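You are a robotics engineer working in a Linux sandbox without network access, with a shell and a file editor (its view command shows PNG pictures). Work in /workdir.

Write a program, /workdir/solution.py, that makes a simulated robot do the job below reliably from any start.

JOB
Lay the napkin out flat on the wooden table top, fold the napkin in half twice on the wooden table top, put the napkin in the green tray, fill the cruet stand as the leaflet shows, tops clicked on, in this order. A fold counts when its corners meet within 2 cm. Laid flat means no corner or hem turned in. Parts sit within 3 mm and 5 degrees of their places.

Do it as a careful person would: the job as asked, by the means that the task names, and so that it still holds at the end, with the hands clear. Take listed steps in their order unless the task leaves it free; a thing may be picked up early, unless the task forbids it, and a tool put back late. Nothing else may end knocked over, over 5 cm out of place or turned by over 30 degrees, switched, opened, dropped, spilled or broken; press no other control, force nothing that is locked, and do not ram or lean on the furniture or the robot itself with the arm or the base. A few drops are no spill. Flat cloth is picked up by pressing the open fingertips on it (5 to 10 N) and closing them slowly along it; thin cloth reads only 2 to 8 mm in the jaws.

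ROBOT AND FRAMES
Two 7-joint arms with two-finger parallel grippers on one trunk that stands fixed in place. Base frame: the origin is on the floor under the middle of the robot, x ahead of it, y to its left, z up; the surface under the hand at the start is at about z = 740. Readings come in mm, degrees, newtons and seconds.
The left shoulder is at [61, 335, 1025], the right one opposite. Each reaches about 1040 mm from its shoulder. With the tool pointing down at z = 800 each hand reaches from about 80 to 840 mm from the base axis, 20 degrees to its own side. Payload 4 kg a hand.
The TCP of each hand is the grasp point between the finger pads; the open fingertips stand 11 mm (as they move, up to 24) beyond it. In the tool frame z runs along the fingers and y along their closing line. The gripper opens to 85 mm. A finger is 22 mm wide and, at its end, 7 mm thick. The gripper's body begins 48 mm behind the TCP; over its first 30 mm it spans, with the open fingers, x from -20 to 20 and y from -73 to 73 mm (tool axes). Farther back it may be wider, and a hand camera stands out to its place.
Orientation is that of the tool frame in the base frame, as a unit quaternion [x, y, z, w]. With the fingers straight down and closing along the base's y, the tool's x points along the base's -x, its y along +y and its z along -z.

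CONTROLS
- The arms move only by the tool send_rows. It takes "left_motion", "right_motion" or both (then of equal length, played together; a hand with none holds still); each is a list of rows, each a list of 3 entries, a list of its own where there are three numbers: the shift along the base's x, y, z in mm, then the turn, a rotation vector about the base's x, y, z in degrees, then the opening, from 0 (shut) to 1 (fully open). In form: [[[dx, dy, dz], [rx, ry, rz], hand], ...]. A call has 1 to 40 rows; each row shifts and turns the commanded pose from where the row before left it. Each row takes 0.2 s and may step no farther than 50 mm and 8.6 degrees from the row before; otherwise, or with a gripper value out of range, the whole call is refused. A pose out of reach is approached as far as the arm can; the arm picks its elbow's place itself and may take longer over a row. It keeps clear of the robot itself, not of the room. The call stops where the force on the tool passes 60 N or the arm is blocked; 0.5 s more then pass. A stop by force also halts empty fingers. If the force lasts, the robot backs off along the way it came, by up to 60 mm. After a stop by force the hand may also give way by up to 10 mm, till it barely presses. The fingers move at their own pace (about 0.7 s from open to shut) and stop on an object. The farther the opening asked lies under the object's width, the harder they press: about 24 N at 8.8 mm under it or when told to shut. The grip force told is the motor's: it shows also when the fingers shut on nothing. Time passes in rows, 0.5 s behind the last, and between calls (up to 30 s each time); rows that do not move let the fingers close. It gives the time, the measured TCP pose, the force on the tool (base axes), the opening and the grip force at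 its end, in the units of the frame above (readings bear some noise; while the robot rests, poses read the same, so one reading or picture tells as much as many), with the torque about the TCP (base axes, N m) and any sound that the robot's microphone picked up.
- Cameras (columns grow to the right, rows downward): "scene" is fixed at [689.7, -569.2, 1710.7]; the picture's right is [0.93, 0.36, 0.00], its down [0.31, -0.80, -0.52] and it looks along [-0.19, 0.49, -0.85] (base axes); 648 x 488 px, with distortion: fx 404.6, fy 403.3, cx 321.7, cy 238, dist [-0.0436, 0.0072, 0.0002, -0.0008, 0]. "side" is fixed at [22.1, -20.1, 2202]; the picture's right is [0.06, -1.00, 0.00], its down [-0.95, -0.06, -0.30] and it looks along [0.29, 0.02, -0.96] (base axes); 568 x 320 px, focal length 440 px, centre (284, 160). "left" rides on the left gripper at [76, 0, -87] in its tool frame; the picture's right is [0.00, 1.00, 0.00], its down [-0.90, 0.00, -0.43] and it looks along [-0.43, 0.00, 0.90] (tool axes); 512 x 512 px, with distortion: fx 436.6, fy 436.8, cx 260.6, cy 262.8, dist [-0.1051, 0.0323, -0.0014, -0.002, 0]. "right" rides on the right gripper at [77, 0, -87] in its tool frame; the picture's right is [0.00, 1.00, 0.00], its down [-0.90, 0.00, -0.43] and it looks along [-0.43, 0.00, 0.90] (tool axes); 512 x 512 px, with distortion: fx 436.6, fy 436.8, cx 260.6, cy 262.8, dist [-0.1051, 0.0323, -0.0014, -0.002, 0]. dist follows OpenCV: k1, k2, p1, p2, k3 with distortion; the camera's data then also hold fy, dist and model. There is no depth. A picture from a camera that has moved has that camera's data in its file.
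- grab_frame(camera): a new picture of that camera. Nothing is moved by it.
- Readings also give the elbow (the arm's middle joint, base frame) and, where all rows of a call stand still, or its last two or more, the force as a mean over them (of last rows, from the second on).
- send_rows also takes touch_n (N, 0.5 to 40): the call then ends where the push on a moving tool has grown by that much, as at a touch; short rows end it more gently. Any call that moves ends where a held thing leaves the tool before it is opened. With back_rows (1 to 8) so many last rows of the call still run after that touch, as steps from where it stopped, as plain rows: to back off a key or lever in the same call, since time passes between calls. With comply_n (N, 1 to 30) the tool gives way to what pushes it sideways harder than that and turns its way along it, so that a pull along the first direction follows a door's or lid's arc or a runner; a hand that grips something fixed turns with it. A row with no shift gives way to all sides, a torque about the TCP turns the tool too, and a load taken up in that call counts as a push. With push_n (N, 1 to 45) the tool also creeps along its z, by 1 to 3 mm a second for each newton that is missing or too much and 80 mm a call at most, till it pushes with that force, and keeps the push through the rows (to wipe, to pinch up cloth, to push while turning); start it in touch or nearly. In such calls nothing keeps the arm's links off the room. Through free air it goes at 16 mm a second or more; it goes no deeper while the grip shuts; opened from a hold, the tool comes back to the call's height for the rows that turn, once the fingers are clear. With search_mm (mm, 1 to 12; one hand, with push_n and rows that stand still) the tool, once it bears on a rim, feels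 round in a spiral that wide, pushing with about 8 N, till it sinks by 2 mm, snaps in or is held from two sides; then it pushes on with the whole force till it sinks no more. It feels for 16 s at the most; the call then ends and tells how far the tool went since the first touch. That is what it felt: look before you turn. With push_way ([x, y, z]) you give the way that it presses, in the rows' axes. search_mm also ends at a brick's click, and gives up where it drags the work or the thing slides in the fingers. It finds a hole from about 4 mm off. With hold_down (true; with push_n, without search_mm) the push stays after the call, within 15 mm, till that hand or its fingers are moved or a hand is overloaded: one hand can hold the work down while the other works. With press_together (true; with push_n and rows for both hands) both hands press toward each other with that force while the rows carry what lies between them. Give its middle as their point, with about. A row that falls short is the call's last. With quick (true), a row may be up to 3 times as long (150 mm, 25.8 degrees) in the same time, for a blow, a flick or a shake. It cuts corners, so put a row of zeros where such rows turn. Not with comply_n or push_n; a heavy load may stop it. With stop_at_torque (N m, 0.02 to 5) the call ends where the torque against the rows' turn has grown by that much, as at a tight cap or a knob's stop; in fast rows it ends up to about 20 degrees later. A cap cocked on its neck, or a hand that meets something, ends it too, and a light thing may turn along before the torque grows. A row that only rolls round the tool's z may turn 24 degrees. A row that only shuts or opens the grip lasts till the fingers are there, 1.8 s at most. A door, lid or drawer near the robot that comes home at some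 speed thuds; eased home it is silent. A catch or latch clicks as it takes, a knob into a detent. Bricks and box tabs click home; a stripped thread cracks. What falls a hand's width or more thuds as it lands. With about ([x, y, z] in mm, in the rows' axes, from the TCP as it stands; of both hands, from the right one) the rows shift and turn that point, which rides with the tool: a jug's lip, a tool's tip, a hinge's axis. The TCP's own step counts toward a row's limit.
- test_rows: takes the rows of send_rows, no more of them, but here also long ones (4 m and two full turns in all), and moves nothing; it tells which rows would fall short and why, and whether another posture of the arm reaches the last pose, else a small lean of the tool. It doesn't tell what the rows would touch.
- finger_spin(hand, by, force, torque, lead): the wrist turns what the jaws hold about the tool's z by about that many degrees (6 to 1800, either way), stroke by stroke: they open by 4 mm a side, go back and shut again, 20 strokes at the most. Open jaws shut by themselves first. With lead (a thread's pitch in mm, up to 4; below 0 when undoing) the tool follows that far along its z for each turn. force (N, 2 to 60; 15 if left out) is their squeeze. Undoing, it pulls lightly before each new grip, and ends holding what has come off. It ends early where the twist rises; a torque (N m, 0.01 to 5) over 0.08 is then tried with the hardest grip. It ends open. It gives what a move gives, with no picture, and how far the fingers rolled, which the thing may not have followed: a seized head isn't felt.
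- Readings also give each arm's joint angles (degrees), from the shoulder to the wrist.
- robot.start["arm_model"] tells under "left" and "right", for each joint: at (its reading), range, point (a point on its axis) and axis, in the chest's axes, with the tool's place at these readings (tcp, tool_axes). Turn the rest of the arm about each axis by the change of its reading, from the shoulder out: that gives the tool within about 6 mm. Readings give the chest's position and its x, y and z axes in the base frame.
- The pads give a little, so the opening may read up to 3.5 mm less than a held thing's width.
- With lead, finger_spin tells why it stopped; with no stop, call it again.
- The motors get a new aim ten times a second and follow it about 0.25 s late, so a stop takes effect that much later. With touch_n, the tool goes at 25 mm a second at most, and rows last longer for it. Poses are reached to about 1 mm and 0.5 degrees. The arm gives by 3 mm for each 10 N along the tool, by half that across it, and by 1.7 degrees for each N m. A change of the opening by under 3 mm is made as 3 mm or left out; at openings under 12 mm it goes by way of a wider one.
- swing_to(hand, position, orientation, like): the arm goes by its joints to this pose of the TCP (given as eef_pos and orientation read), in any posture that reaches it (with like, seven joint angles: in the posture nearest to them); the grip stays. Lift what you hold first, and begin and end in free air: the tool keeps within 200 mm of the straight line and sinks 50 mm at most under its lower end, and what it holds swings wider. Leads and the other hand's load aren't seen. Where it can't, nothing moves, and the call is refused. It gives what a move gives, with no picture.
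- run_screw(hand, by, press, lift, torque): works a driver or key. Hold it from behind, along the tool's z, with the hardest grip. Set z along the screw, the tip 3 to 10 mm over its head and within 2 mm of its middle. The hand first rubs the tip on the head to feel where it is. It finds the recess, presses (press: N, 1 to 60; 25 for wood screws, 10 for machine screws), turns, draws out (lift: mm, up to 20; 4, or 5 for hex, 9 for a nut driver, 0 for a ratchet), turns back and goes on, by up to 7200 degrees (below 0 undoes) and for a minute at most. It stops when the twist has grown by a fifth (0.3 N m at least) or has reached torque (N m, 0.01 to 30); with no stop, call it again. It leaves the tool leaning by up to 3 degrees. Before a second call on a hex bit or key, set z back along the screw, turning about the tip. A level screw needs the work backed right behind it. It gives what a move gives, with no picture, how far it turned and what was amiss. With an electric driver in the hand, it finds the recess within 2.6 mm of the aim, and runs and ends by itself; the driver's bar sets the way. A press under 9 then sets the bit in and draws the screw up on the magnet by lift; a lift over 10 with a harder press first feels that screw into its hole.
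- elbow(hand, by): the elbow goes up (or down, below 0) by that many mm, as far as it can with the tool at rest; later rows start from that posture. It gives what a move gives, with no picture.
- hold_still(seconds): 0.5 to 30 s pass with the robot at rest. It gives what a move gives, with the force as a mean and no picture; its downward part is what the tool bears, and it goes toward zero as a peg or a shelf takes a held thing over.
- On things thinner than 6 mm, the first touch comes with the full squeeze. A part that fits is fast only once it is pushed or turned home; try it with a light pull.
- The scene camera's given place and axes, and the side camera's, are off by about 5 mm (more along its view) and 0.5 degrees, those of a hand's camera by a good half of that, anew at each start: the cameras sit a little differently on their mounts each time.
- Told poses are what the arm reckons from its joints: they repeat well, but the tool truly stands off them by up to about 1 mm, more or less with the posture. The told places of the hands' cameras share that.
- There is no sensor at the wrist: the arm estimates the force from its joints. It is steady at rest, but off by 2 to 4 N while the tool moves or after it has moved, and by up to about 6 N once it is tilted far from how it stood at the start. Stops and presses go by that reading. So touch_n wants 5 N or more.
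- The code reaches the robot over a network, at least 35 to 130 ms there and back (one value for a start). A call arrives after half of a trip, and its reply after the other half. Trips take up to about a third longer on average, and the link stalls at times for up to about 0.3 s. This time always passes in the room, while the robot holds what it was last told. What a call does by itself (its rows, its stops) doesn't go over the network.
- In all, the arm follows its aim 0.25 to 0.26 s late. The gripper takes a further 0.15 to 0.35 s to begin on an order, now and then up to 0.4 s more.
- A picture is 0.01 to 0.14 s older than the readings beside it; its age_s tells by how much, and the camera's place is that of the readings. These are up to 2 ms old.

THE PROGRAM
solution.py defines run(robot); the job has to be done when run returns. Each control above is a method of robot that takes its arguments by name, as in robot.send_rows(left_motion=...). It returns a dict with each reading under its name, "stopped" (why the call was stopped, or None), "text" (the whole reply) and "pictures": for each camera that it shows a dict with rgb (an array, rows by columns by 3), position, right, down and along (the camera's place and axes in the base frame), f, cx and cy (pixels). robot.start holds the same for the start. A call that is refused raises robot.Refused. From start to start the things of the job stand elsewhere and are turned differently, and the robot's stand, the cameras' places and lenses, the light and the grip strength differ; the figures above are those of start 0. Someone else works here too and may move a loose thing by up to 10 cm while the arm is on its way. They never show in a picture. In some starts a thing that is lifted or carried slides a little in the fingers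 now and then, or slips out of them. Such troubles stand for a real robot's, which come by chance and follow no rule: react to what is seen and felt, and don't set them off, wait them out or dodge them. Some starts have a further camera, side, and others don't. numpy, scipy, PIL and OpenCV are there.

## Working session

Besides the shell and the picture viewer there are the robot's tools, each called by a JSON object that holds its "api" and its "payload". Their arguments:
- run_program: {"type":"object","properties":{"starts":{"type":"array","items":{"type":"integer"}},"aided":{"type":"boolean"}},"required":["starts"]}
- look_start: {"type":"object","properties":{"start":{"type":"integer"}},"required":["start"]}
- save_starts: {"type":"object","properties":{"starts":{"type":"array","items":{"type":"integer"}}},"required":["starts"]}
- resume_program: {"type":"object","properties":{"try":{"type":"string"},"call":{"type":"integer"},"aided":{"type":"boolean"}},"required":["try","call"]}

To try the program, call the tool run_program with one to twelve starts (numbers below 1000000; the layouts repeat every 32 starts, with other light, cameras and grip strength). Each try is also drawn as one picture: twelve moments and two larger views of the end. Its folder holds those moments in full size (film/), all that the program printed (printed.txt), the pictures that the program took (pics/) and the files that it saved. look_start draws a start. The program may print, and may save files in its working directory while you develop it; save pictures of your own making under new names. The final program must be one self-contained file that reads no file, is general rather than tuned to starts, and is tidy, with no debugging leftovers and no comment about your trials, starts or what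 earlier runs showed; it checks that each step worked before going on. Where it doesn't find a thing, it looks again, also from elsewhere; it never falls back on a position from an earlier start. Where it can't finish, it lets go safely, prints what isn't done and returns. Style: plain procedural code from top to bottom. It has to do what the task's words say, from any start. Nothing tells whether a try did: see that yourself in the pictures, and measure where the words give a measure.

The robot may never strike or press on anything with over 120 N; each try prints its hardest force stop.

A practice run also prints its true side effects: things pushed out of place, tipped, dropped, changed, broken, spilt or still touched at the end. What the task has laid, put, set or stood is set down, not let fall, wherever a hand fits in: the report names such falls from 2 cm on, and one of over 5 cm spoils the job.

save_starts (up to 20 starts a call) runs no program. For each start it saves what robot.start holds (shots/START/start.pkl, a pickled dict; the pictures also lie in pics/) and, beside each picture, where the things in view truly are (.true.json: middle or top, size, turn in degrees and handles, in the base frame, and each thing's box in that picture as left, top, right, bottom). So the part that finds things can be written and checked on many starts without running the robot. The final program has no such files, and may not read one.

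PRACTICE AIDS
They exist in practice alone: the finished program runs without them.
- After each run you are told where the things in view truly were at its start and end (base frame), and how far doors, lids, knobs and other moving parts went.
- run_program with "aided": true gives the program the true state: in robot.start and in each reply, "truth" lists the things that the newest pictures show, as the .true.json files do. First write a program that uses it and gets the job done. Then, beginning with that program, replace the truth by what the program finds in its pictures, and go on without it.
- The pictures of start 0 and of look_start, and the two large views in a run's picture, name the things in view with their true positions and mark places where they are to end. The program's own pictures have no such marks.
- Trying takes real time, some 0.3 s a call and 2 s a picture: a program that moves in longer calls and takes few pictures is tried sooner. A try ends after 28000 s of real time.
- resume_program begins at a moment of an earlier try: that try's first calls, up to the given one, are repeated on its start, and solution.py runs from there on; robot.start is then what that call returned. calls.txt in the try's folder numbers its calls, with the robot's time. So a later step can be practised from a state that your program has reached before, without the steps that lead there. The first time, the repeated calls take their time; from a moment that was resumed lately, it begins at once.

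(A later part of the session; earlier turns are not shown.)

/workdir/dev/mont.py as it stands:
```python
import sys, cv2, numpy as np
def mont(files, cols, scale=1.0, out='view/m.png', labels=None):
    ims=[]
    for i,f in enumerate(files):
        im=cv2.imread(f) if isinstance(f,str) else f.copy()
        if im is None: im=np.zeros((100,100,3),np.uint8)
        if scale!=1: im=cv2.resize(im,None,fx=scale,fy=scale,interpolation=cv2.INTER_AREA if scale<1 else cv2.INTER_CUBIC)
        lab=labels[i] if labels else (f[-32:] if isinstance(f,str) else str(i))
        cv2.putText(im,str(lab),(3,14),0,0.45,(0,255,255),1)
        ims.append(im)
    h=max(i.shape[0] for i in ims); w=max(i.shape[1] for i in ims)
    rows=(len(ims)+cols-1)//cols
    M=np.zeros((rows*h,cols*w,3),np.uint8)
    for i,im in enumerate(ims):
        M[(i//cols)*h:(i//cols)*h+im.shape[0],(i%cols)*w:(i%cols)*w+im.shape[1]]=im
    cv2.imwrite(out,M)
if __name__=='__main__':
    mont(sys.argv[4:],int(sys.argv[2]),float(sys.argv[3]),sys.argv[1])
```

{"api": "run_program", "payload": {"starts": [32,36,41,46,49,53,56,58], "aided": true}}

```text
start 32: the program ran to its end; ended at 394 s after 345 calls; force stops 0; side effects: none; picture: runs/023_start32/film.png
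truly, at the start (base frame, mm): napkin middle [419.0, 5.0, 757.0], its own corners [[390.0, 35.0, 741.0], [473.0, 78.0, 761.0], [559.0, 19.0, 741.0], [340.0, -84.0, 747.0]], 32% lying open; wooden table top top [635.0, -135.0, 740.0], turned -90.0 degrees; napkin tray top [421.0, 302.0, 745.0], turned -91.0 degrees; cruet stand middle [383.0, -164.0, 761.0], turned 135.0 degrees; oil cruet middle [570.0, -203.0, 802.0], turned -18.0 degrees; vinegar cruet middle [731.0, -324.0, 762.0], turned 91.0 degrees; cheese shaker middle [594.0, -105.0, 776.0], turned -71.0 degrees; chili shaker middle [527.0, -275.0, 784.0], turned -90.0 degrees; pourer middle [403.0, -418.0, 750.0], turned -135.0 degrees; pourer middle [420.0, -472.0, 753.0], turned -115.0 degrees; shaker top middle [510.0, -357.0, 756.0], turned -90.0 degrees; shaker top middle [528.0, -486.0, 748.0], turned 5.0 degrees; white serving board middle [475.0, -275.0, 744.0], turned -90.0 degrees; green tray middle [421.0, 302.0, 751.0], turned -91.0 degrees; cruet leaflet middle [796.0, -44.0, 873.0], turned -90.0 degrees
truly, at the end (base frame, mm): napkin middle [415.0, 334.0, 767.0], its own corners [[398.0, 402.0, 745.0], [384.0, 364.0, 746.0], [466.0, 353.0, 745.0], [350.0, 259.0, 746.0]], 22% lying open; wooden table top top [635.0, -135.0, 740.0], turned -90.0 degrees; napkin tray top [421.0, 302.0, 745.0], turned -91.0 degrees; cruet stand middle [416.0, -273.0, 761.0], turned 136.0 degrees; oil cruet middle [416.0, -224.0, 807.0], turned -17.0 degrees; vinegar cruet middle [464.0, -274.0, 807.0], turned -55.0 degrees; cheese shaker middle [369.0, -273.0, 789.0], turned -55.0 degrees; chili shaker middle [416.0, -323.0, 789.0], turned -75.0 degrees; pourer middle [416.0, -224.0, 869.0], turned 157.0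 degrees; pourer middle [464.0, -274.0, 870.0], turned 53.0 degrees; shaker top middle [369.0, -273.0, 823.0], turned -89.0 degrees; shaker top middle [416.0, -323.0, 823.0], turned 18.0 degrees; green tray middle [421.0, 302.0, 751.0], turned -91.0 degrees; white serving board middle [475.0, -275.0, 744.0], turned -90.0 degrees

start 36: the program ran to its end; ended at 398 s after 320 calls; force stops 0; side effects: none; picture: runs/023_start36/film.png
truly, at the start (base frame, mm): napkin middle [461.0, 6.0, 759.0], its own corners [[442.0, 42.0, 741.0], [492.0, 87.0, 749.0], [534.0, 57.0, 752.0], [380.0, -91.0, 741.0]], 28% lying open; wooden table top top [585.0, -135.0, 740.0], turned -90.0 degrees; napkin tray top [374.0, 308.0, 745.0], turned -91.0 degrees; cruet stand middle [350.0, -235.0, 761.0], turned -90.0 degrees; oil cruet middle [543.0, -231.0, 802.0], turned -113.0 degrees; vinegar cruet middle [464.0, -435.0, 794.0], turned -96.0 degrees; cheese shaker middle [564.0, -88.0, 763.0], turned -172.0 degrees; chili shaker middle [588.0, -306.0, 784.0], turned -71.0 degrees; pourer middle [407.0, -402.0, 753.0], turned 77.0 degrees; pourer middle [324.0, -417.0, 753.0], turned 16.0 degrees; shaker top middle [460.0, -357.0, 756.0], turned -90.0 degrees; shaker top middle [534.0, -418.0, 748.0], turned -119.0 degrees; white serving board middle [425.0, -275.0, 744.0], turned -90.0 degrees; green tray middle [374.0, 308.0, 751.0], turned -91.0 degrees; cruet leaflet middle [756.0, -91.0, 873.0], turned -89.0 degrees
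truly, at the end (base frame, mm): napkin middle [382.0, 346.0, 768.0], its own corners [[318.0, 376.0, 746.0], [390.0, 412.0, 746.0], [458.0, 359.0, 757.0], [347.0, 308.0, 746.0]], 18% lying open; wooden table top top [585.0, -135.0, 740.0], turned -90.0 degrees; napkin tray top [374.0, 308.0, 745.0], turned -91.0 degrees; cruet stand middle [348.0, -233.0, 761.0], turned -90.0 degrees; oil cruet middle [382.0, -198.0, 807.0], turned -96.0 degrees; vinegar cruet middle [382.0, -265.0, 807.0], turned -35.0 degrees; cheese shaker middle [313.0, -197.0, 789.0], turned 131.0 degrees; chili shaker middle [314.0, -266.0, 789.0], turned -26.0 degrees; pourer middle [382.0, -198.0, 870.0], turned 14.0 degrees; pourer middle [321.0, -448.0, 760.0], turned -138.0 degrees; shaker top middle [313.0, -197.0, 822.0], turned -44.0 degrees; shaker top middle [314.0, -266.0, 822.0], turned -28.0 degrees; green tray middle [374.0, 308.0, 751.0], turned -91.0 degrees; white serving board middle [425.0, -275.0, 744.0], turned -90.0 degrees

start 41: the program ran to its end; ended at 207 s after 167 calls; force stops 0; side effects: none; picture: runs/023_start41/film.png
truly, at the start (base frame, mm): napkin middle [421.0, -14.0, 755.0], its own corners [[384.0, 25.0, 741.0], [436.0, 79.0, 745.0], [581.0, -14.0, 741.0], [332.0, -116.0, 741.0]], 38% lying open; wooden table top top [585.0, -185.0, 740.0], turned -90.0 degrees; napkin tray top [334.0, 277.0, 745.0], turned -86.0 degrees; cruet stand middle [316.0, -224.0, 761.0], turned 123.0 degrees; oil cruet middle [470.0, -253.0, 802.0], turned 178.0 degrees; vinegar cruet middle [676.0, -335.0, 762.0], turned -85.0 degrees; cheese shaker middle [497.0, -164.0, 776.0], turned 12.0 degrees; chili shaker middle [535.0, -362.0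, 784.0], turned 172.0 degrees; pourer middle [429.0, -542.0, 753.0], turned 128.0 degrees; pourer middle [303.0, -400.0, 761.0], turned 20.0 degrees; shaker top middle [460.0, -407.0, 756.0], turned -90.0 degrees; shaker top middle [600.0, -511.0, 748.0], turned 31.0 degrees; white serving board middle [425.0, -325.0, 744.0], turned -90.0 degrees; green tray middle [334.0, 277.0, 751.0], turned -86.0 degrees; cruet leaflet middle [740.0, -81.0, 873.0], turned -84.0 degrees
truly, at the end (base frame, mm): napkin middle [336.0, 319.0, 770.0], its own corners [[291.0, 354.0, 745.0], [330.0, 358.0, 746.0], [431.0, 372.0, 746.0], [328.0, 284.0, 747.0]], 19% lying open; wooden table top top [585.0, -185.0, 740.0], turned -90.0 degrees; napkin tray top [334.0, 277.0, 745.0], turned -86.0 degrees; cruet stand middle [320.0, -224.0, 761.0], turned 122.0 degrees; oil cruet middle [468.0, -289.0, 802.0], turned 179.0 degrees; vinegar cruet middle [676.0, -335.0, 762.0], turned -85.0 degrees; cheese shaker middle [563.0, -287.0, 784.0], turned 12.0 degrees; chili shaker middle [535.0, -362.0, 784.0], turned 172.0 degrees; pourer middle [429.0, -542.0, 753.0], turned 128.0 degrees; pourer middle [302.0, -397.0, 761.0], turned 106.0 degrees; shaker top middle [460.0, -407.0, 756.0], turned -90.0 degrees; shaker top middle [600.0, -511.0, 748.0], turned 31.0 degrees; green tray middle [334.0, 277.0, 751.0], turned -86.0 degrees; white serving board middle [425.0, -325.0, 744.0], turned -90.0 degrees

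start 46: the program ran to its end; ended at 356 s after 351 calls; force stops 0; side effects: none; picture: runs/023_start46/film.png
truly, at the start (base frame, mm): napkin middle [450.0, -52.0, 754.0], its own corners [[423.0, -4.0, 740.0], [487.0, 33.0, 748.0], [611.0, -68.0, 741.0], [363.0, -135.0, 741.0]], 38% lying open; wooden table top top [635.0, -235.0, 740.0], turned -90.0 degrees; napkin tray top [385.0, 245.0, 745.0], turned -107.0 degrees; cruet stand middle [350.0, -339.0, 761.0], turned 119.0 degrees; oil cruet middle [536.0, -299.0, 802.0], turned -180.0 degrees; vinegar cruet middle [707.0, -406.0, 794.0], turned -107.0 degrees; cheese shaker middle [507.0, -202.0, 776.0], turned 76.0 degrees; chili shaker middle [604.0, -390.0, 784.0], turned -15.0 degrees; pourer middle [365.0, -456.0, 761.0], turned 71.0 degrees; pourer middle [405.0, -559.0, 753.0], turned -81.0 degrees; shaker top middle [510.0, -457.0, 756.0], turned -90.0 degrees; shaker top middle [593.0, -544.0, 748.0], turned 58.0 degrees; green tray middle [385.0, 245.0, 751.0], turned -107.0 degrees; white serving board middle [475.0, -375.0, 744.0], turned -90.0 degrees; cruet leaflet middle [787.0, -136.0, 873.0], turned -92.0 degrees
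truly, at the end (base frame, mm): napkin middle [387.0, 270.0, 770.0], its own corners [[324.0, 337.0, 746.0], [398.0, 347.0, 746.0], [415.0, 281.0, 745.0], [360.0, 286.0, 746.0]], 17% lying open; wooden table top top [635.0, -235.0, 740.0], turned -90.0 degrees; napkin tray top [385.0, 245.0, 745.0], turned -107.0 degrees; cruet stand middle [353.0, -683.0, 753.0], turned 119.0 degrees; oil cruet middle [366.0, -638.0, 799.0], turned 135.0 degrees; vinegar cruet middle [399.0, -697.0, 799.0], turned -152.0 degrees; cheese shaker middle [307.0, -669.0, 781.0], turned 63.0 degrees; chili shaker middle [340.0, -730.0, 781.0], turned -30.0 degrees; pourer middle [366.0, -638.0, 861.0], turned -58.0 degrees; pourer middle [417.0, -552.0, 753.0], turned -163.0 degrees; shaker top middle [551.0, -483.0, 756.0], turned -82.0 degrees; shaker top middle [557.0, -536.0, 748.0], turned 61.0 degrees; white serving board middle [475.0, -375.0, 744.0], turned -90.0 degrees; green tray middle [385.0, 245.0, 751.0], turned -107.0 degrees

start 49: the program ran to its end; ended at 347 s after 333 calls; force stops 0; side effects: none; picture: runs/023_start49/film.png
truly, at the start (base frame, mm): napkin middle [438.0, -137.0, 754.0], its own corners [[405.0, -104.0, 741.0], [432.0, -39.0, 750.0], [559.0, -101.0, 741.0], [364.0, -230.0, 741.0]], 34% lying open; wooden table top top [585.0, -285.0, 740.0], turned -90.0 degrees; napkin tray top [348.0, 164.0, 745.0], turned -93.0 degrees; cruet stand middle [347.0, -292.0, 760.0], turned 63.0 degrees; oil cruet middle [549.0, -237.0, 762.0], turned -2.0 degrees; vinegar cruet middle [673.0, -580.0, 794.0], turned -160.0 degrees; cheese shaker middle [477.0, -345.0, 784.0], turned -90.0 degrees; chili shaker middle [525.0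, -594.0, 762.0], turned 1.0 degrees; pourer middle [287.0, -427.0, 761.0], turned 86.0 degrees; pourer middle [395.0, -447.0, 761.0], turned 38.0 degrees; shaker top middle [447.0, -461.0, 756.0], turned 10.0 degrees; shaker top middle [652.0, -462.0, 748.0], turned 172.0 degrees; white serving board middle [425.0, -425.0, 744.0], turned -90.0 degrees; cruet leaflet middle [754.0, -182.0, 873.0], turned -84.0 degrees; green tray middle [348.0, 164.0, 751.0], turned -93.0 degrees
truly, at the end (base frame, mm): napkin middle [349.0, 199.0, 770.0], its own corners [[262.0, 228.0, 746.0], [344.0, 229.0, 750.0], [454.0, 241.0, 746.0], [342.0, 161.0, 748.0]], 19% lying open; wooden table top top [585.0, -285.0, 740.0], turned -90.0 degrees; napkin tray top [348.0, 164.0, 745.0], turned -93.0 degrees; cruet stand middle [345.0, -640.0, 753.0], turned 62.0 degrees; oil cruet middle [331.0, -593.0, 799.0], turned -147.0 degrees; vinegar cruet middle [391.0, -626.0, 799.0], turned 169.0 degrees; cheese shaker middle [299.0, -655.0, 781.0], turned -179.0 degrees; chili shaker middle [350.0, -660.0, 802.0], turned 176.0 degrees; pourer middle [392.0, -216.0, 753.0], turned -175.0 degrees; pourer middle [415.0, -455.0, 761.0], turned 34.0 degrees; shaker top middle [487.0, -488.0, 756.0], turned 15.0 degrees; shaker top middle [601.0, -462.0, 754.0], turned -175.0 degrees; white serving board middle [425.0, -425.0, 744.0], turned -90.0 degrees; green tray middle [348.0, 164.0, 751.0], turned -93.0 degrees

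start 53: the program ran to its end; ended at 299 s after 274 calls; force stops 0; side effects: none; picture: runs/023_start53/film.png
truly, at the start (base frame, mm): napkin middle [448.0, -28.0, 754.0], its own corners [[425.0, 10.0, 741.0], [473.0, 49.0, 769.0], [588.0, -18.0, 741.0], [373.0, -118.0, 741.0]], 34% lying open; wooden table top top [685.0, -185.0, 740.0], turned -90.0 degrees; napkin tray top [458.0, 308.0, 745.0], turned -88.0 degrees; cruet stand middle [450.0, -285.0, 761.0], turned -90.0 degrees; oil cruet middle [557.0, -149.0, 794.0], turned -166.0 degrees; vinegar cruet middle [580.0, -523.0, 794.0], turned -85.0 degrees; cheese shaker middle [644.0, -231.0, 784.0], turned 170.0 degrees; chili shaker middle [562.0, -319.0, 784.0], turned 56.0 degrees; pourer middle [503.0, -527.0, 753.0], turned 74.0 degrees; pourer middle [440.0, -530.0, 753.0], turned 68.0 degrees; shaker top middle [549.0, -422.0, 756.0], turned 5.0 degrees; shaker top middle [764.0, -344.0, 748.0], turned -21.0 degrees; white serving board middle [525.0, -325.0, 744.0], turned -90.0 degrees; green tray middle [458.0, 308.0, 751.0], turned -88.0 degrees
truly, at the end (base frame, mm): napkin middle [425.0, 336.0, 769.0], its own corners [[409.0, 401.0, 746.0], [411.0, 316.0, 750.0], [506.0, 354.0, 746.0], [395.0, 318.0, 770.0]], 18% lying open; wooden table top top [685.0, -185.0, 740.0], turned -90.0 degrees; napkin tray top [458.0, 308.0, 745.0], turned -88.0 degrees; cruet stand middle [450.0, -283.0, 761.0], turned -90.0 degrees; oil cruet middle [484.0, -247.0, 807.0], turned -166.0 degrees; vinegar cruet middle [485.0, -316.0, 807.0], turned -25.0 degrees; cheese shaker middle [415.0, -248.0, 789.0], turned -176.0 degrees; chili shaker middle [417.0, -316.0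, 789.0], turned 101.0 degrees; pourer middle [484.0, -247.0, 869.0], turned 10.0 degrees; pourer middle [485.0, -316.0, 870.0], turned -24.0 degrees; shaker top middle [417.0, -316.0, 823.0], turned 50.0 degrees; shaker top middle [415.0, -248.0, 823.0], turned 24.0 degrees; green tray middle [458.0, 308.0, 751.0], turned -88.0 degrees; white serving board middle [525.0, -325.0, 744.0], turned -90.0 degrees

start 56: the program ran to its end; ended at 549 s after 407 calls; force stops 0; side effects: none; picture: runs/023_start56/film.png
truly, at the start (base frame, mm): napkin middle [596.0, -117.0, 756.0], its own corners [[558.0, -92.0, 741.0], [599.0, -32.0, 746.0], [746.0, -91.0, 741.0], [537.0, -216.0, 744.0]], 35% lying open; wooden table top top [735.0, -285.0, 740.0], turned -90.0 degrees; napkin tray top [472.0, 190.0, 745.0], turned -90.0 degrees; cruet stand middle [506.0, -365.0, 761.0], turned 7.0 degrees; oil cruet middle [610.0, -250.0, 794.0], turned -97.0 degrees; vinegar cruet middle [837.0, -447.0, 762.0], turned -84.0 degrees; cheese shaker middle [695.0, -326.0, 784.0], turned 150.0 degrees; chili shaker middle [631.0, -453.0, 784.0], turned -105.0 degrees; pourer middle [478.0, -596.0, 753.0], turned 24.0 degrees; pourer middle [413.0, -525.0, 761.0], turned -95.0 degrees; shaker top middle [610.0, -594.0, 748.0], turned -25.0 degrees; shaker top middle [718.0, -530.0, 756.0], turned -31.0 degrees; green tray middle [472.0, 190.0, 751.0], turned -90.0 degrees; white serving board middle [575.0, -425.0, 744.0], turned -90.0 degrees
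truly, at the end (base frame, mm): napkin middle [459.0, 233.0, 765.0], its own corners [[397.0, 267.0, 746.0], [477.0, 287.0, 746.0], [480.0, 294.0, 746.0], [429.0, 166.0, 749.0]], 20% lying open; wooden table top top [735.0, -285.0, 740.0], turned -90.0 degrees; napkin tray top [472.0, 190.0, 745.0], turned -90.0 degrees; cruet stand middle [471.0, -417.0, 761.0], turned 7.0 degrees; oil cruet middle [501.0, -379.0, 807.0], turned -81.0 degrees; vinegar cruet middle [509.0, -447.0, 807.0], turned 5.0 degrees; cheese shaker middle [434.0, -387.0, 789.0], turned 115.0 degrees; chili shaker middle [442.0, -454.0, 789.0], turned -138.0 degrees; pourer middle [656.0, -489.0, 768.0], turned 4.0 degrees; pourer middle [501.0, -379.0, 869.0], turned -14.0 degrees; shaker top middle [442.0, -454.0, 823.0], turned -25.0 degrees; shaker top middle [434.0, -386.0, 823.0], turned -42.0 degrees; white serving board middle [575.0, -425.0, 744.0], turned -90.0 degrees; green tray middle [472.0, 190.0, 751.0], turned -90.0 degrees

start 58: the program ran to its end; ended at 464 s after 369 calls; force stops 0; side effects: pressed on wallx- with the arm or base; picture: runs/023_start58/film.png
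truly, at the start (base frame, mm): napkin middle [361.0, -59.0, 757.0], its own corners [[343.0, -26.0, 740.0], [390.0, 7.0, 753.0], [485.0, -87.0, 741.0], [289.0, -145.0, 741.0]], 28% lying open; wooden table top top [585.0, -235.0, 740.0], turned -90.0 degrees; napkin tray top [314.0, 250.0, 745.0], turned -84.0 degrees; cruet stand middle [306.0, -338.0, 761.0], turned 161.0 degrees; oil cruet middle [561.0, -181.0, 762.0], turned 4.0 degrees; vinegar cruet middle [555.0, -386.0, 802.0], turned -60.0 degrees; cheese shaker middle [489.0, -260.0, 784.0], turned 105.0 degrees; chili shaker middle [530.0, -557.0, 762.0], turned 2.0 degrees; pourer middle [340.0, -585.0, 753.0], turned -108.0 degrees; pourer middle [387.0, -483.0, 761.0], turned 26.0 degrees; shaker top middle [449.0, -502.0, 753.0], turned 65.0 degrees; shaker top middle [697.0, -467.0, 748.0], turned -160.0 degrees; white serving board middle [417.0, -375.0, 744.0], turned -88.0 degrees; green tray middle [314.0, 250.0, 751.0], turned -84.0 degrees; cruet leaflet middle [748.0, -174.0, 873.0], turned -99.0 degrees
truly, at the end (base frame, mm): napkin middle [290.0, 288.0, 763.0], its own corners [[265.0, 331.0, 746.0], [358.0, 331.0, 746.0], [324.0, 263.0, 746.0], [253.0, 217.0, 746.0]], 20% lying open; wooden table top top [585.0, -235.0, 740.0], turned -90.0 degrees; napkin tray top [314.0, 250.0, 745.0], turned -84.0 degrees; cruet stand middle [424.0, -673.0, 753.0], turned 157.0 degrees; oil cruet middle [405.0, -629.0, 799.0], turned 29.0 degrees; vinegar cruet middle [469.0, -655.0, 799.0], turned -99.0 degrees; cheese shaker middle [380.0, -692.0, 781.0], turned 30.0 degrees; chili shaker middle [439.0, -725.0, 783.0], turned -140.0 degrees; pourer middle [469.0, -655.0, 861.0], turned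 68.0 degrees; pourer middle [405.0, -629.0, 861.0], turned -37.0 degrees; shaker top middle [423.0, -662.0, 788.0], turned 11.0 degrees; shaker top middle [380.0, -692.0, 815.0], turned 155.0 degrees; white serving board middle [417.0, -375.0, 744.0], turned -88.0 degrees; green tray middle [314.0, 250.0, 751.0], turned -84.0 degrees
```

```bash
cd /workdir; cat > dev/lg.py <<'E'
import sys,re
# lg.py FILE [from-call [to-call]] : compact log
f=sys.argv[1]; a=int(sys.argv[2]) if len(sys.argv)>2 else 0; b=int(sys.argv[3]) if len(sys.argv)>3 else 1e9; c=0
for l in open(f):
    m=re.search(r' c(\d+) ',l); c=int(m.group(1)) if m else c
    if not a<=c<=b: continue
    l=l.rstrip().replace('the force on the tool changed by as much as w','touch').replace(", 'push_way': [0, 0, -1]",'').replace('the right tool went since the first touch','went').replace("'",'').replace('it sank and bears again, or is held from two','sank').replace('right hand would fall short','short').replace('another posture of the arm reaches','other posture')
    l=re.sub(r'\s+',' ',l).replace('[ ','[').replace('. ',' ').replace('.]',']')
    print(l[:190])
E
for s in 32 36 41 46 49 53 56 58; do echo "== $s"; grep -E "COLLAR|LOST in (take|fit|mount|park)|UNFIN|CRASH|NONE|lay_ready" runs/023_start$s/log.txt | grep -v "LOST in mount" | cut -c1-100 | tr '\n' ';'; echo; done; python3 dev/lg.py runs/023_start32/log.txt 170 | head -90
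```

```text
== 32
COLLAR 21.5;  took vinegar cruet NONE;lay_ready vinegar cruet c116 t151;
== 36
COLLAR 21.5;  LOST in fit_in;UNFINISHED persist not found: second pourer;
== 41
COLLAR 21.5;  LOST in park_stand;  LOST in park_stand;  LOST in park_stand;  LOST in park_stand;  LOST in park_stand;UNFINISHED parts park stand failed again and again;
== 46
COLLAR 21.5;  LOST in take;  LOST in take;UNFINISHED persist a thing lies out of the right hand's reach;UNFINISHED persist a thing lies out of the right hand's reach;UNFINISHED persist a thing lies out of the right hand's reach;
== 49
COLLAR 21.5;  LOST in fit_in;UNFINISHED persist not found: chili shaker;  took first pourer NONE;lay_ready first pourer c209 t266;UNFINISHED persist a thing lies out of the right hand's reach;UNFINISHED persist a thing lies out of the right hand's reach;UNFINISHED persist a thing lies out of the right hand's reach;UNFINISHED persist a thing lies out of the right hand's reach;
== 53
COLLAR 0;
== 56
COLLAR 21.5;  took vinegar cruet NONE;lay_ready vinegar cruet c125 t163;  LOST in fit_in;  LOST in take;  LOST in take;UNFINISHED persist there is no free place for the second pourer;
== 58
COLLAR 21.5;  took oil cruet NONE;lay_ready oil cruet c93 t129;  took chili shaker NONE;lay_ready chili shaker c178 t234;  LOST in fit_in;UNFINISHED persist the chili shaker was not found;
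 c175 t214 r[527.8 -275.8 805.9] F[2 -0 -0] o66.8 {touch_n: 9}
 c176 t216 r[528.2 -275.2 806.4] F[2 -1 -1] o44.8
 took chili shaker foot [0.9 0 58.4] pitch 0 gf 33.3
fit_in chili shaker c177 t217
 stand x024 [414 -270 748] s0.33 err [-0.3 0.2 0 ] -0.1
 c185 t225 r[412.9 -317.1 811.3] F[1 -2 1] o44.8 {touch_n: 7} touch
 c186 t226 r[413 -317.1 811.3] F[2 -2 0] o56.9
 stand x025 [414 -271 748] s0.29 err [-0.3 -0.6 0 ] 0.4
 PLACED chili shaker true-seat [-0.1 1.7 0 ] tilt 0
DONE persist t228 real 427
mount first pourer c190 t228
 locate first pourer x026 [404 -419 751] tilt 115 to -75 s0.76 err [1 -0.6 0.5] tilt 114
 test: short: row 14, 15, 16, 17, 18, 19, 20, 21, 22, 23, 24 (row 14: joint 1, 6 at its end ; short by 3.0 mm and 4.0 degrees; anothe [-148 -55 -80 109 -54 87 4]
 elbow [-148 -55 -80 109 -54 87 4] -> [-167 -22 -134 110 -19 56 -34]
 test: short: row 14, 15, 16, 17, 18, 19, 20, 21, 22, 23, 24 (row 14: joint 1, 6 at its end ; short by 2.0 mm and 4.0 degrees; anothe [-167 -22 -134 110 -19 56 -34]
 c201 t238 r[403.5 -417.2 769.2] F[1 -0 0] o48.1 {touch_n: 9}
 c202 t240 r[403.4 -417.3 769.5] F[1 -0 0] o17.6
 c203 t241 r[403.4 -417.3 769.5] F[1 -0 0] o22.9
 took first pourer foot [-9.2 -0 17.6] pitch 85 gf 3.2
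fit_in first pourer c204 t242
 stand x027 [414 -271 748] s0.29 err [-0.3 -0.6 0 ] 0.4
 test: short: row 9, 10, 11 (row 9: joint 1, 7 at its end ; short by 9.0 mm and 7.0 degrees; other posture the l [-119 -30 -106 100 -30 73 80]
 elbow [-119 -30 -106 100 -30 73 80] -> [-137 -18 -138 101 -13 66 63]
 test: short: row 9, 10, 11 (row 9: joint 1, 7 at its end ; short by 9.0 mm and 7.0 degrees; other posture the l [-137 -18 -138 101 -13 66 63]
 test: short: row 13, 14, 15, 16 (row 13: the arm would meet the robots body; short by 6.0 mm and 8.0 degrees; other posture the last [-137 -18 -138 101 -13 66 63]
 elbow [-137 -18 -138 101 -13 66 63] -> [-149 -16 -154 101 -8 64 57]
 test: short: row 13, 16 (row 13: the arm would meet the robots body; short by 5.0 mm and 7.0 degrees; other posture the last pose) [-149 -16 -154 101 -8 64 57]
 test: short: row 14, 15, 16, 17 (row 14: the arm would meet the robots body; short by 5.0 mm and 8.0 degrees; other posture the last [-149 -16 -154 101 -8 64 57]
 elbow [-149 -16 -154 101 -8 64 57] -> [-149 -16 -154 101 -8 64 57]
 test: short: row 14, 15, 16, 17 (row 14: the arm would meet the robots body; short by 5.0 mm and 8.0 degrees; other posture the last [-149 -16 -154 101 -8 64 57]
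 c221 t259 r[405.5 -207.9 873.6] F[2 2 -2] o25.6 {touch_n: 7} touch
 c222 t263 r[405.5 -206.7 863.2] F[4 3 0] o25.6 {push_n: 10, search_mm: 5} sank [went: [0.0, 1.3, -9.3]]
 c223 t264 r[405.3 -206.8 862.3] F[4 3 -2] o38.0
press_home first pourer c224 t266
 c228 t272 r[414.3 -222.4 891.5] F[2 -1 -0] o14.0 {touch_n: 6} touch
 c229 t274 r[415.3 -221.8 890 ] F[-3 -2 26] o14.8 {push_n: 25} [heard: snap]
 stand x028 [414 -271 748] s0.30 err [-0.3 -0.7 0 ] -0.6
 PLACED first pourer true-seat [0.9 0.6 -2 ] tilt 0
DONE persist t277 real 521
mount second pourer c233 t277
 locate second pourer x029 [419 -472 753] tilt 90 to -115 s0.79 err [-0.9 0.1 0 ] tilt 90
 test: short: row 4, 5, 6, 7, 8 (row 4: joint 1 at its end ; short by 3.0 mm and 1.0 degrees; other posture the [-162 -26 -130 106 -24 58 107]
 elbow [-162 -26 -130 106 -24 58 107] -> [-166 -24 -137 106 -20 57 103]
 test: short: row 4, 5, 6, 7, 8 (row 4: joint 1 at its end ; short by 3.0 mm and 1.0 degrees; other posture the [-166 -24 -137 106 -20 57 103]
 test: short: row 4, 5, 6 (row 4: joint 1 at its end ; short by 7.0 mm and 2.0 degrees; other posture the last p [-166 -24 -137 106 -20 57 103]
 elbow [-166 -24 -137 106 -20 57 103] -> [-173 -22 -147 107 -15 55 98]
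 test: short: row 4, 5, 6 (row 4: joint 1 at its end ; short by 7.0 mm and 2.0 degrees; other posture the last p [-173 -22 -147 107 -15 55 98]
 test: short: row 4 (row 4: joint 1, 7 at its end ; short by 21.0 mm and 5.0 degrees; other posture the last pos [-173 -22 -147 107 -15 55 98]
 elbow [-173 -22 -147 107 -15 55 98] -> [-173 -22 -147 107 -15 55 98]
 test: short: row 4 (row 4: joint 1, 7 at its end ; short by 21.0 mm and 5.0 degrees; other posture the last pos [-173 -22 -147 107 -15 55 98]
 test: short: row 21, 22, 23 (row 21: joint 1 at its end ; short by 5.0 mm and 7.0 degrees; other posture the la [-173 -22 -147 107 -15 55 98]
 elbow [-173 -22 -147 107 -15 55 98] -> [-173 -22 -147 107 -15 55 98]
 test: short: row 21, 22, 23 (row 21: joint 1 at its end ; short by 5.0 mm and 7.0 degrees; other posture the la [-173 -22 -147 107 -15 55 98]
 c253 t290 r[422.2 -466.3 769.4] F[-0 -1 1] o48.4 {touch_n: 9}
 c254 t291 r[421.9 -465.9 769.2] F[0 -1 1] o17.3
 c255 t292 r[421.9 -465.9 769.2] F[-0 -1 1] o22.9
 took second pourer foot [8.8 0 19.1] pitch -75 gf 3.9
fit_in second pourer c256 t293
 stand x030 [414 -271 748] s0.30 err [-0.3 -0.7 0 ] -0.6
 test: short: row 8, 9, 10 (row 8: joint 6 at its end ; short by 8.0 mm and 7.0 degrees; no clear posture reaches the last pose from [-120 -54 -76 99 -52 95 76]
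 elbow [-120 -54 -76 99 -52 95 76] -> [-147 -18 -147 100 -10 66 33]
 test: short: row 8, 9, 10 (row 8: joint 6 at its end ; short by 8.0 mm and 7.0 degrees; no clear posture reaches the last pose from [-147 -18 -147 100 -10 66 33]
 test: short: row 8, 9, 10, 11 (row 8: joint 1, 6 at its end ; short by 4.0 mm and 4.0 degrees; no clear posture reaches the last pos [-147 -18 -147 100 -10 66 33]
 elbow [-147 -18 -147 100 -10 66 33] -> [-165 -16 -171 100 -2 64 25]
 test: short: row 8, 9, 10, 11 (row 8: joint 1, 6 at its end ; short by 4.0 mm and 4.0 degrees; no clear posture reaches the last pos [-165 -16 -171 100 -2 64 25]
 test: short: row 9, 10 (row 9: joint 6 at its end ; short by 6.0 mm and 5.0 degrees; no clear posture reaches the last pose from her [-165 -16 -171 100 -2 64 25]
 elbow [-165 -16 -171 100 -2 64 25] -> [-165 -16 -171 100 -2 64 25]
 test: short: row 9, 10 (row 9: joint 6 at its end ; short by 6.0 mm and 5.0 degrees; no clear posture reaches the last pose from her [-165 -16 -171 100 -2 64 25]
 test: short: row 10, 11, 12, 13 (row 10: joint 1, 6 at its end ; short by 7.0 mm and 7.0 degrees; no clear posture reaches the last [-165 -16 -171 100 -2 64 25]
 elbow [-165 -16 -171 100 -2 64 25] -> [-165 -16 -171 100 -2 64 25]
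 test: short: row 10, 11, 12, 13 (row 10: joint 1, 6 at its end ; short by 7.0 mm and 7.0 degrees; no clear posture reaches the last [-165 -16 -171 100 -2 64 25]
 c276 t309 r[470 -257.4 864 ] F[3 -0 -4] o25.6 {touch_n: 7} touch
 c277 t310 r[470.5 -256.5 863.9] F[3 0 -5] o38.0
press_home second pourer c278 t312
 c282 t319 r[462.3 -271.6 891.4] F[-1 -1 0] o14.0 {touch_n: 6} touch [heard: snap]
 stand x031 [414 -271 748] s0.26 err [0.3 -1.4 0 ] -0.5
 PLACED second pourer true-seat [-0.4 -0.2 -1 ] tilt 0
DONE persist t321 real 606
mount first top c286 t321
 locate first top x032 [510 -357 756] tilt 0 to -0 s1.00 err [0.2 0.2 0 ] tilt 0
 c294 t328 r[509.7 -357.1 772.7] F[1 -3 -0] o67.1 {touch_n: 9}
 c295 t330 r[509.7 -357 772.5] F[1 -2 -0] o44.5
 took first top foot [0.5 -0 24.5] pitch 0 gf 33.5
fit_in first top c296 t331
 stand x033 [414 -271 748] s0.26 err [0.3 -1.4 0 ] -0.5
 c304 t338 r[365.8 -270.3 839.5] F[2 -1 1] o44.5 {touch_n: 7} touch
 c305 t339 r[365.7 -270.3 839.5] F[1 -1 -1] o57.6
press_home first top c306 t340
 c310 t345 r[366.8 -270.9 855.7] F[-1 -1 0] o14.0 {touch_n: 6} touch [heard: snap]
 stand x034 [414 -271 748] s0.30 err [-0.5 -1 0 ] -0.4
```

```bash
cd /workdir; f() { echo "== $1"; python3 dev/lg.py runs/023_start$1/log.txt $2 $3 | grep -v -E "^ (test|elbow)"; }; f 41 40 100 | head -24; python3 dev/lg.py runs/023_start36/log.txt | grep -v -E "^ (test|elbow)" | grep -B22 -A3 "LOST in fit_in"; echo == 49; python3 dev/lg.py runs/023_start49/log.txt | grep -v -E "^ (test|elbow)" | grep -B10 -A1 "LOST in fit_in";  echo == 58; python3 dev/lg.py runs/023_start58/log.txt | grep -v -E "^ (test|elbow)" | grep -B14 -A1 "LOST in fit_in"
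```

```text
== 41
 c40 t47 r[563.5 -287.5 806.7] F[-2 0 1] o44.9 {touch_n: 6} touch
 c41 t48 r[563.5 -287.5 806.6] F[-1 -0 1] o56.8
 c50 t60 l[407.7 -6.5 766.3] F[0 0 2] o50.4 {touch_n: 6}
 c51 t61 l[407.8 -6.9 763.3] F[-1 1 6] o50.8 {push_n: 8}
 c52 t68 l[407.7 -7.3 766.3] F[-0 0 7] o4.4 {push_n: 7}
 c54 t74 l[337 317.8 806.6] F[1 -0 -1] o60.5
park_stand c60 t82
 stand x009 [317 -225 748] s0.48 err [0.8 -0.5 0 ] -0.7
 c67 t89 r[317.1 -225 778.9] F[-2 -1 1] o85.1 {touch_n: 8}
 c68 t91 r[317 -224.9 779.2] F[-0 -1 1] o50.4
 LOST in park_stand
recover c72 t96
 c73 t97 r[316.3 -225.1 794.9] F[-2 -1 1] o62.7
survey c75 t101
park_stand c81 t107
 stand x012 [317 -225 748] s0.48 err [1.1 0.1 0 ] -0.1
 c88 t114 r[317.4 -225.3 778.6] F[1 -2 1] o84.7 {touch_n: 8}
 c89 t116 r[317.3 -225.3 778.6] F[0 -2 3] o50.4
 LOST in park_stand
recover c93 t119
 c94 t120 r[317.8 -225.2 795.1] F[1 0 0] o63.1
survey c96 t124
fit_in first pourer c163 t196
 stand x024 [350 -233 748] s0.33 err [0.2 1.5 0 ] -0.1
 c171 t206 r[397.2 -191.1 875.7] F[1 2 1] o25.5 {touch_n: 7} touch
 c172 t224 r[392.7 -189.3 867.3] F[2 1 6] o25.5 {push_n: 10, search_mm: 5} [went: [-4.7, 2.1, 0.9]]
 c173 t226 r[392.8 -189.5 867.6] F[-0 2 -2] o37.6
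press_home first pourer c174 t227
 c179 t231 r[385.2 -198.7 886.3] F[1 2 0] o13.7 {touch_n: 6}
 c180 t233 r[361.1 -212.8 870.2] F[1 3 -1] o13.7 {push_n: 25}
 stand x025 [350 -233 748] s0.30 err [0.2 1.4 0 ] 0.3
 PLACED first pourer true-seat [-0 -1.6 -1 ] tilt 0
DONE persist t236 real 490
mount second pourer c184 t236
 locate second pourer x026 [324 -416 753] tilt 90 to 16 s0.84 err [-0.1 0.9 0 ] tilt 90
 c192 t243 r[321.7 -417.1 768.3] F[1 2 1] o37.6 {touch_n: 9}
 c193 t245 r[321.8 -417.1 768.4] F[1 2 1] o17.1
 c194 t246 r[321.7 -417.1 768.4] F[1 2 1] o22.0
 took second pourer foot [-7.6 -0 22.1] pitch 60 gf 3.9
fit_in second pourer c195 t247
 stand x027 [350 -233 748] s0.30 err [0.2 1.4 0 ] 0.3
set_aside second pourer c213 t256
 c225 t266 r[307.6 -455.1 761.7] F[0 -1 2] o22.0 {touch_n: 6} touch
 c226 t268 r[307.6 -455 761.7] F[-0 -1 1] o38.0
 LOST in fit_in
 LOST in mount
recover c227 t269
 c228 t270 r[307.3 -454.1 816.7] F[-1 -1 0] o50.2
== 49
 PLACED cheese shaker true-seat [-1.9 0.4 0 ] tilt 0
DONE persist t190 real 345
mount chili shaker c152 t190
 locate chili shaker x022 [529 -594 763] tilt 90 to -93 s0.98 err [3.6 -0.3 0.5] tilt 90
 c160 t196 r[528 -610.1 773.6] F[1 1 0] o67.1 {touch_n: 9}
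 c161 t198 r[528.4 -610.1 773.3] F[1 1 1] o45.5
 took chili shaker foot [-39.5 0 35.2] pitch 60 gf 35.8
fit_in chili shaker c162 t199
 stand x023 [348 -640 740] s0.32 err [2.9 -0.5 0 ] -0.2
 c167 t208 r[358.3 -662.2 874.8] F[1 1 -0] o45.5 the arm was blocked (forearm on something out
 LOST in fit_in
 LOST in mount
== 58
 took chili shaker NONE
 c176 t231 r[528.8 -566.7 773.7] F[1 0 1] o67.3 {touch_n: 9}
 c177 t233 r[529 -566.9 774.2] F[1 0 1] o43.9
 took chili shaker foot [-46.4 -0 11.8] pitch 90 gf 36.3
lay_ready chili shaker c178 t234
 c181 t239 r[402.6 -158.7 774.2] F[2 0 1] o43.9 {touch_n: 6} touch
 c182 t240 r[402.6 -158.7 774.3] F[2 0 1] o57.1
 locate chili shaker x024 [402 -148 763] tilt 89 to -82 s0.92 err [0.7 0.3 0.9] tilt 90
 c191 t252 r[403.8 -168 769.2] F[2 2 1] o67.3 {touch_n: 9}
 c192 t254 r[404.2 -168.5 769.2] F[0 1 0] o44.5
 took chili shaker foot [22.7 0 52.6] pitch -29 gf 36.0
fit_in chili shaker c193 t255
 stand x025 [423 -672 740] s0.32 err [-1.1 0 0 ] 0.2
 c198 t262 r[453.9 -711.3 856.7] F[0 5 -4] o44.5 the arm was blocked (forearm on something out
 LOST in fit_in
 LOST in mount
```

```bash
cd /workdir; echo == 46; python3 dev/lg.py runs/023_start46/log.txt | grep -v -E "^ (test|elbow)" | grep -B6 "LOST in take";  echo == 56; python3 dev/lg.py runs/023_start56/log.txt | grep -v -E "^ (test|elbow)" | grep -B9 -E "LOST in (take|fit)"; echo == 53;  python3 dev/lg.py runs/023_start53/log.txt | grep -v -E "^ (test|elbow)" | grep -A26 "mount first pourer"
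```

```text
== 46
DONE persist t163 real 343
mount cheese shaker c129 t163
survey c129 t163
 locate cheese shaker x022 [433 -433 784] tilt 0 to -180 s0.79 err [-1.8 0.8 0 ] tilt 0
 c146 t182 r[433.3 -432.9 805.7] F[-0 -1 -1] o67.2 {touch_n: 9}
 c147 t184 r[432.8 -433.1 806.4] F[0 -1 -1] o0.0
 LOST in take
--
mount second pourer c232 t277
 locate second pourer x034 [405 -558 753] tilt 90 to -80 s0.85 err [-0.1 0.9 0 ] tilt 90
 c240 t283 r[402.8 -547.9 770.4] F[2 0 -0] o48.0 {touch_n: 9}
 c241 t285 r[402.8 -548.1 770.4] F[2 0 -0] o17.2
 c242 t286 r[402.9 -548.1 770.4] F[2 0 -0] o22.8
 c243 t287 r[403 -547.6 786.7] F[-0 2 -3] o22.4 the held thing left the tool; the commanded p
 LOST in take
== 56
DONE persist t225 real 445
mount chili shaker c176 t225
 locate chili shaker x026 [631 -453 784] tilt 0 to -0 s0.79 err [0.4 0.4 0 ] tilt 0
 c184 t232 r[631.7 -451.9 806 ] F[-1 -1 4] o67.2 {touch_n: 9}
 c185 t234 r[631.9 -452.4 806.5] F[0 -0 2] o44.7
 took chili shaker foot [-0.7 0 58.5] pitch 0 gf 43.2
fit_in chili shaker c186 t235
 c188 t237 r[557.9 -450.3 920.2] F[0 2 1] o11.7 the held thing left the tool; the commanded p
 LOST in locate_stand
 LOST in fit_in
--
 stand x034 [471 -420 748] s0.32 err [1.1 -1.5 0 ] -0.2
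 PLACED first pourer true-seat [0.1 1.8 -2 ] tilt 0
DONE persist t323 real 623
mount second pourer c251 t323
 locate second pourer x035 [478 -595 753] tilt 90 to 24 s0.80 err [0.2 1 0 ] tilt 90
 c259 t335 r[481.1 -593.2 761.8] F[0 -0 2] o48.3 {touch_n: 9}
 c260 t337 r[481.5 -593.3 762.2] F[3 -1 4] o17.1
 c261 t339 r[481.4 -593.2 762.1] F[2 -1 3] o21.9
 c262 t340 r[481.3 -592.8 780.2] F[2 1 -0] o21.3 the held thing left the tool; the commanded p
 LOST in take
 LOST in mount
recover c262 t340
 c263 t341 r[481.2 -592.9 780 ] F[2 0 -0] o49.5
survey c265 t345
mount second pourer c271 t353
 locate second pourer x038 [478 -594 753] tilt 90 to 23 s0.80 err [0.1 1.2 0 ] tilt 90
 c279 t361 r[476.3 -594.7 767.6] F[2 2 2] o48.3 {touch_n: 9}
 c280 t362 r[475.8 -594.7 767.9] F[0 1 3] o0.0
 LOST in take
== 53
mount first pourer c155 t176
 locate first pourer x026 [503 -529 752] tilt 98 to 75 s0.80 err [-0.1 -2.3 -0.7] tilt 90
 c163 t187 r[504 -525.6 766.3] F[0 -0 9] o48.3 {touch_n: 9}
 c164 t189 r[503.8 -525.5 766.1] F[0 -1 9] o17.3
 took first pourer foot [2.8 -0 26 ] pitch -39 gf 41.6
fit_in first pourer c165 t190
 stand x027 [449 -282 748] s0.35 err [-0.6 1.1 0 ] 0.4
 c173 t198 r[497.5 -244 869.7] F[3 0 4] o25.5 {touch_n: 7}
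 c174 t200 r[497.5 -243.9 869.7] F[1 -0 1] o37.7
press_home first pourer c175 t201
 c179 t207 r[483.9 -247.6 891.4] F[-1 -0 1] o13.6 {touch_n: 6} touch
 c180 t209 r[484.8 -247.2 889.9] F[-3 -1 26] o13.9 {push_n: 25} [heard: snap]
 stand x028 [449 -283 748] s0.33 err [-1.4 0.3 0 ] 0.1
 PLACED first pourer true-seat [1.5 1.6 -2 ] tilt 0
DONE persist t211 real 420
mount second pourer c184 t211
 locate second pourer x029 [440 -533 753] tilt 95 to 68 s0.83 err [0.3 -2.6 -0.4] tilt 90
 c192 t222 r[441 -531.8 765.7] F[0 0 1] o48.3 {touch_n: 9}
 c193 t224 r[441 -531.7 765.8] F[0 0 1] o17.3
 took second pourer foot [6.8 0 22.9] pitch -50 gf 41.7
fit_in second pourer c194 t225
 stand x030 [449 -283 748] s0.33 err [-1.4 0.3 0 ] 0.1
 c208 t238 r[497.4 -320.8 877.8] F[2 1 -0] o25.5 {touch_n: 7} touch
 c209 t240 r[498.1 -319.8 868.5] F[2 2 2] o25.5 {push_n: 10, search_mm: 5} sank [went: [0.6, 0.7, -9.1]]
 c210 t242 r[497.9 -319.7 867.2] F[1 2 -1] o38.4
 c211 t242 r[498.8 -319.7 894.7] F[2 0 -1] o38.4 [right hand out of reach, approached as far as the arm can: row 2 (row 2: joint 6 at its end (1 is at the shoulder); short by 9.0 m] [-8 67 -
press_home second pourer c211 t242
```

```bash
cd /workdir; grep -h "blocked" runs/023_start49/printed.txt | head -3; grep -B8 "blocked" runs/023_start49/log.txt | cut -c1-260 | tail -9; ls runs/023_start49/film; python3 dev/mont.py view/m.png 3 0.75 runs/023_start49/film/*0[5-8]*.png runs/023_start58/film/*0[5-6]*.png shots/17/pics/*side.png 2>&1 | tail -1; ls shots/17/pics
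```

```text
DONE persist t190 real 345
mount chili shaker c152 t190
  locate chili shaker x022 [ 529. -594.  763.] tilt 90 to -93 s0.98 err [ 3.6 -0.3  0.5] tilt 90
    c160 t196 r[ 528.  -610.1  773.6] F[1. 1. 0.] o67.1 {'touch_n': 9}   
    c161 t198 r[ 528.4 -610.1  773.3] F[1. 1. 1.] o45.5    
  took chili shaker foot [-39.5   0.   35.2] pitch 60 gf 35.8
fit_in chili shaker c162 t199
  stand x023 [ 348. -640.  740.] s0.32 err [ 2.9 -0.5  0. ] -0.2
    c167 t208 r[ 358.3 -662.2  874.8] F[ 1.  1. -0.] o45.5   the arm was blocked (forearm on something out  
00_0s.png
01_24s.png
02_42s.png
03_65s.png
04_84s.png
05_110s.png
06_130s.png
07_163s.png
08_192s.png
09_244s.png
10_289s.png
11_347s.png
000_left.json
000_left.png
000_left.true.json
000_right.json
000_right.png
000_right.true.json
000_scene.json
000_scene.png
000_scene.true.json
000_side.json
000_side.png
000_side.true.json
```

```bash
cd /workdir; ls runs/023_start58/film | tr '\n' ' '; python3 dev/mont.py view/m.png 3 0.75 runs/023_start49/film/{08,09}*.png runs/023_start58/film/{06,07,08}*.png shots/17/pics/*side.png
```

```text
00_0s.png 01_26s.png 02_48s.png 03_67s.png 04_95s.png 05_126s.png 06_161s.png 07_209s.png 08_260s.png 09_308s.png 10_389s.png 11_464s.png 
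```

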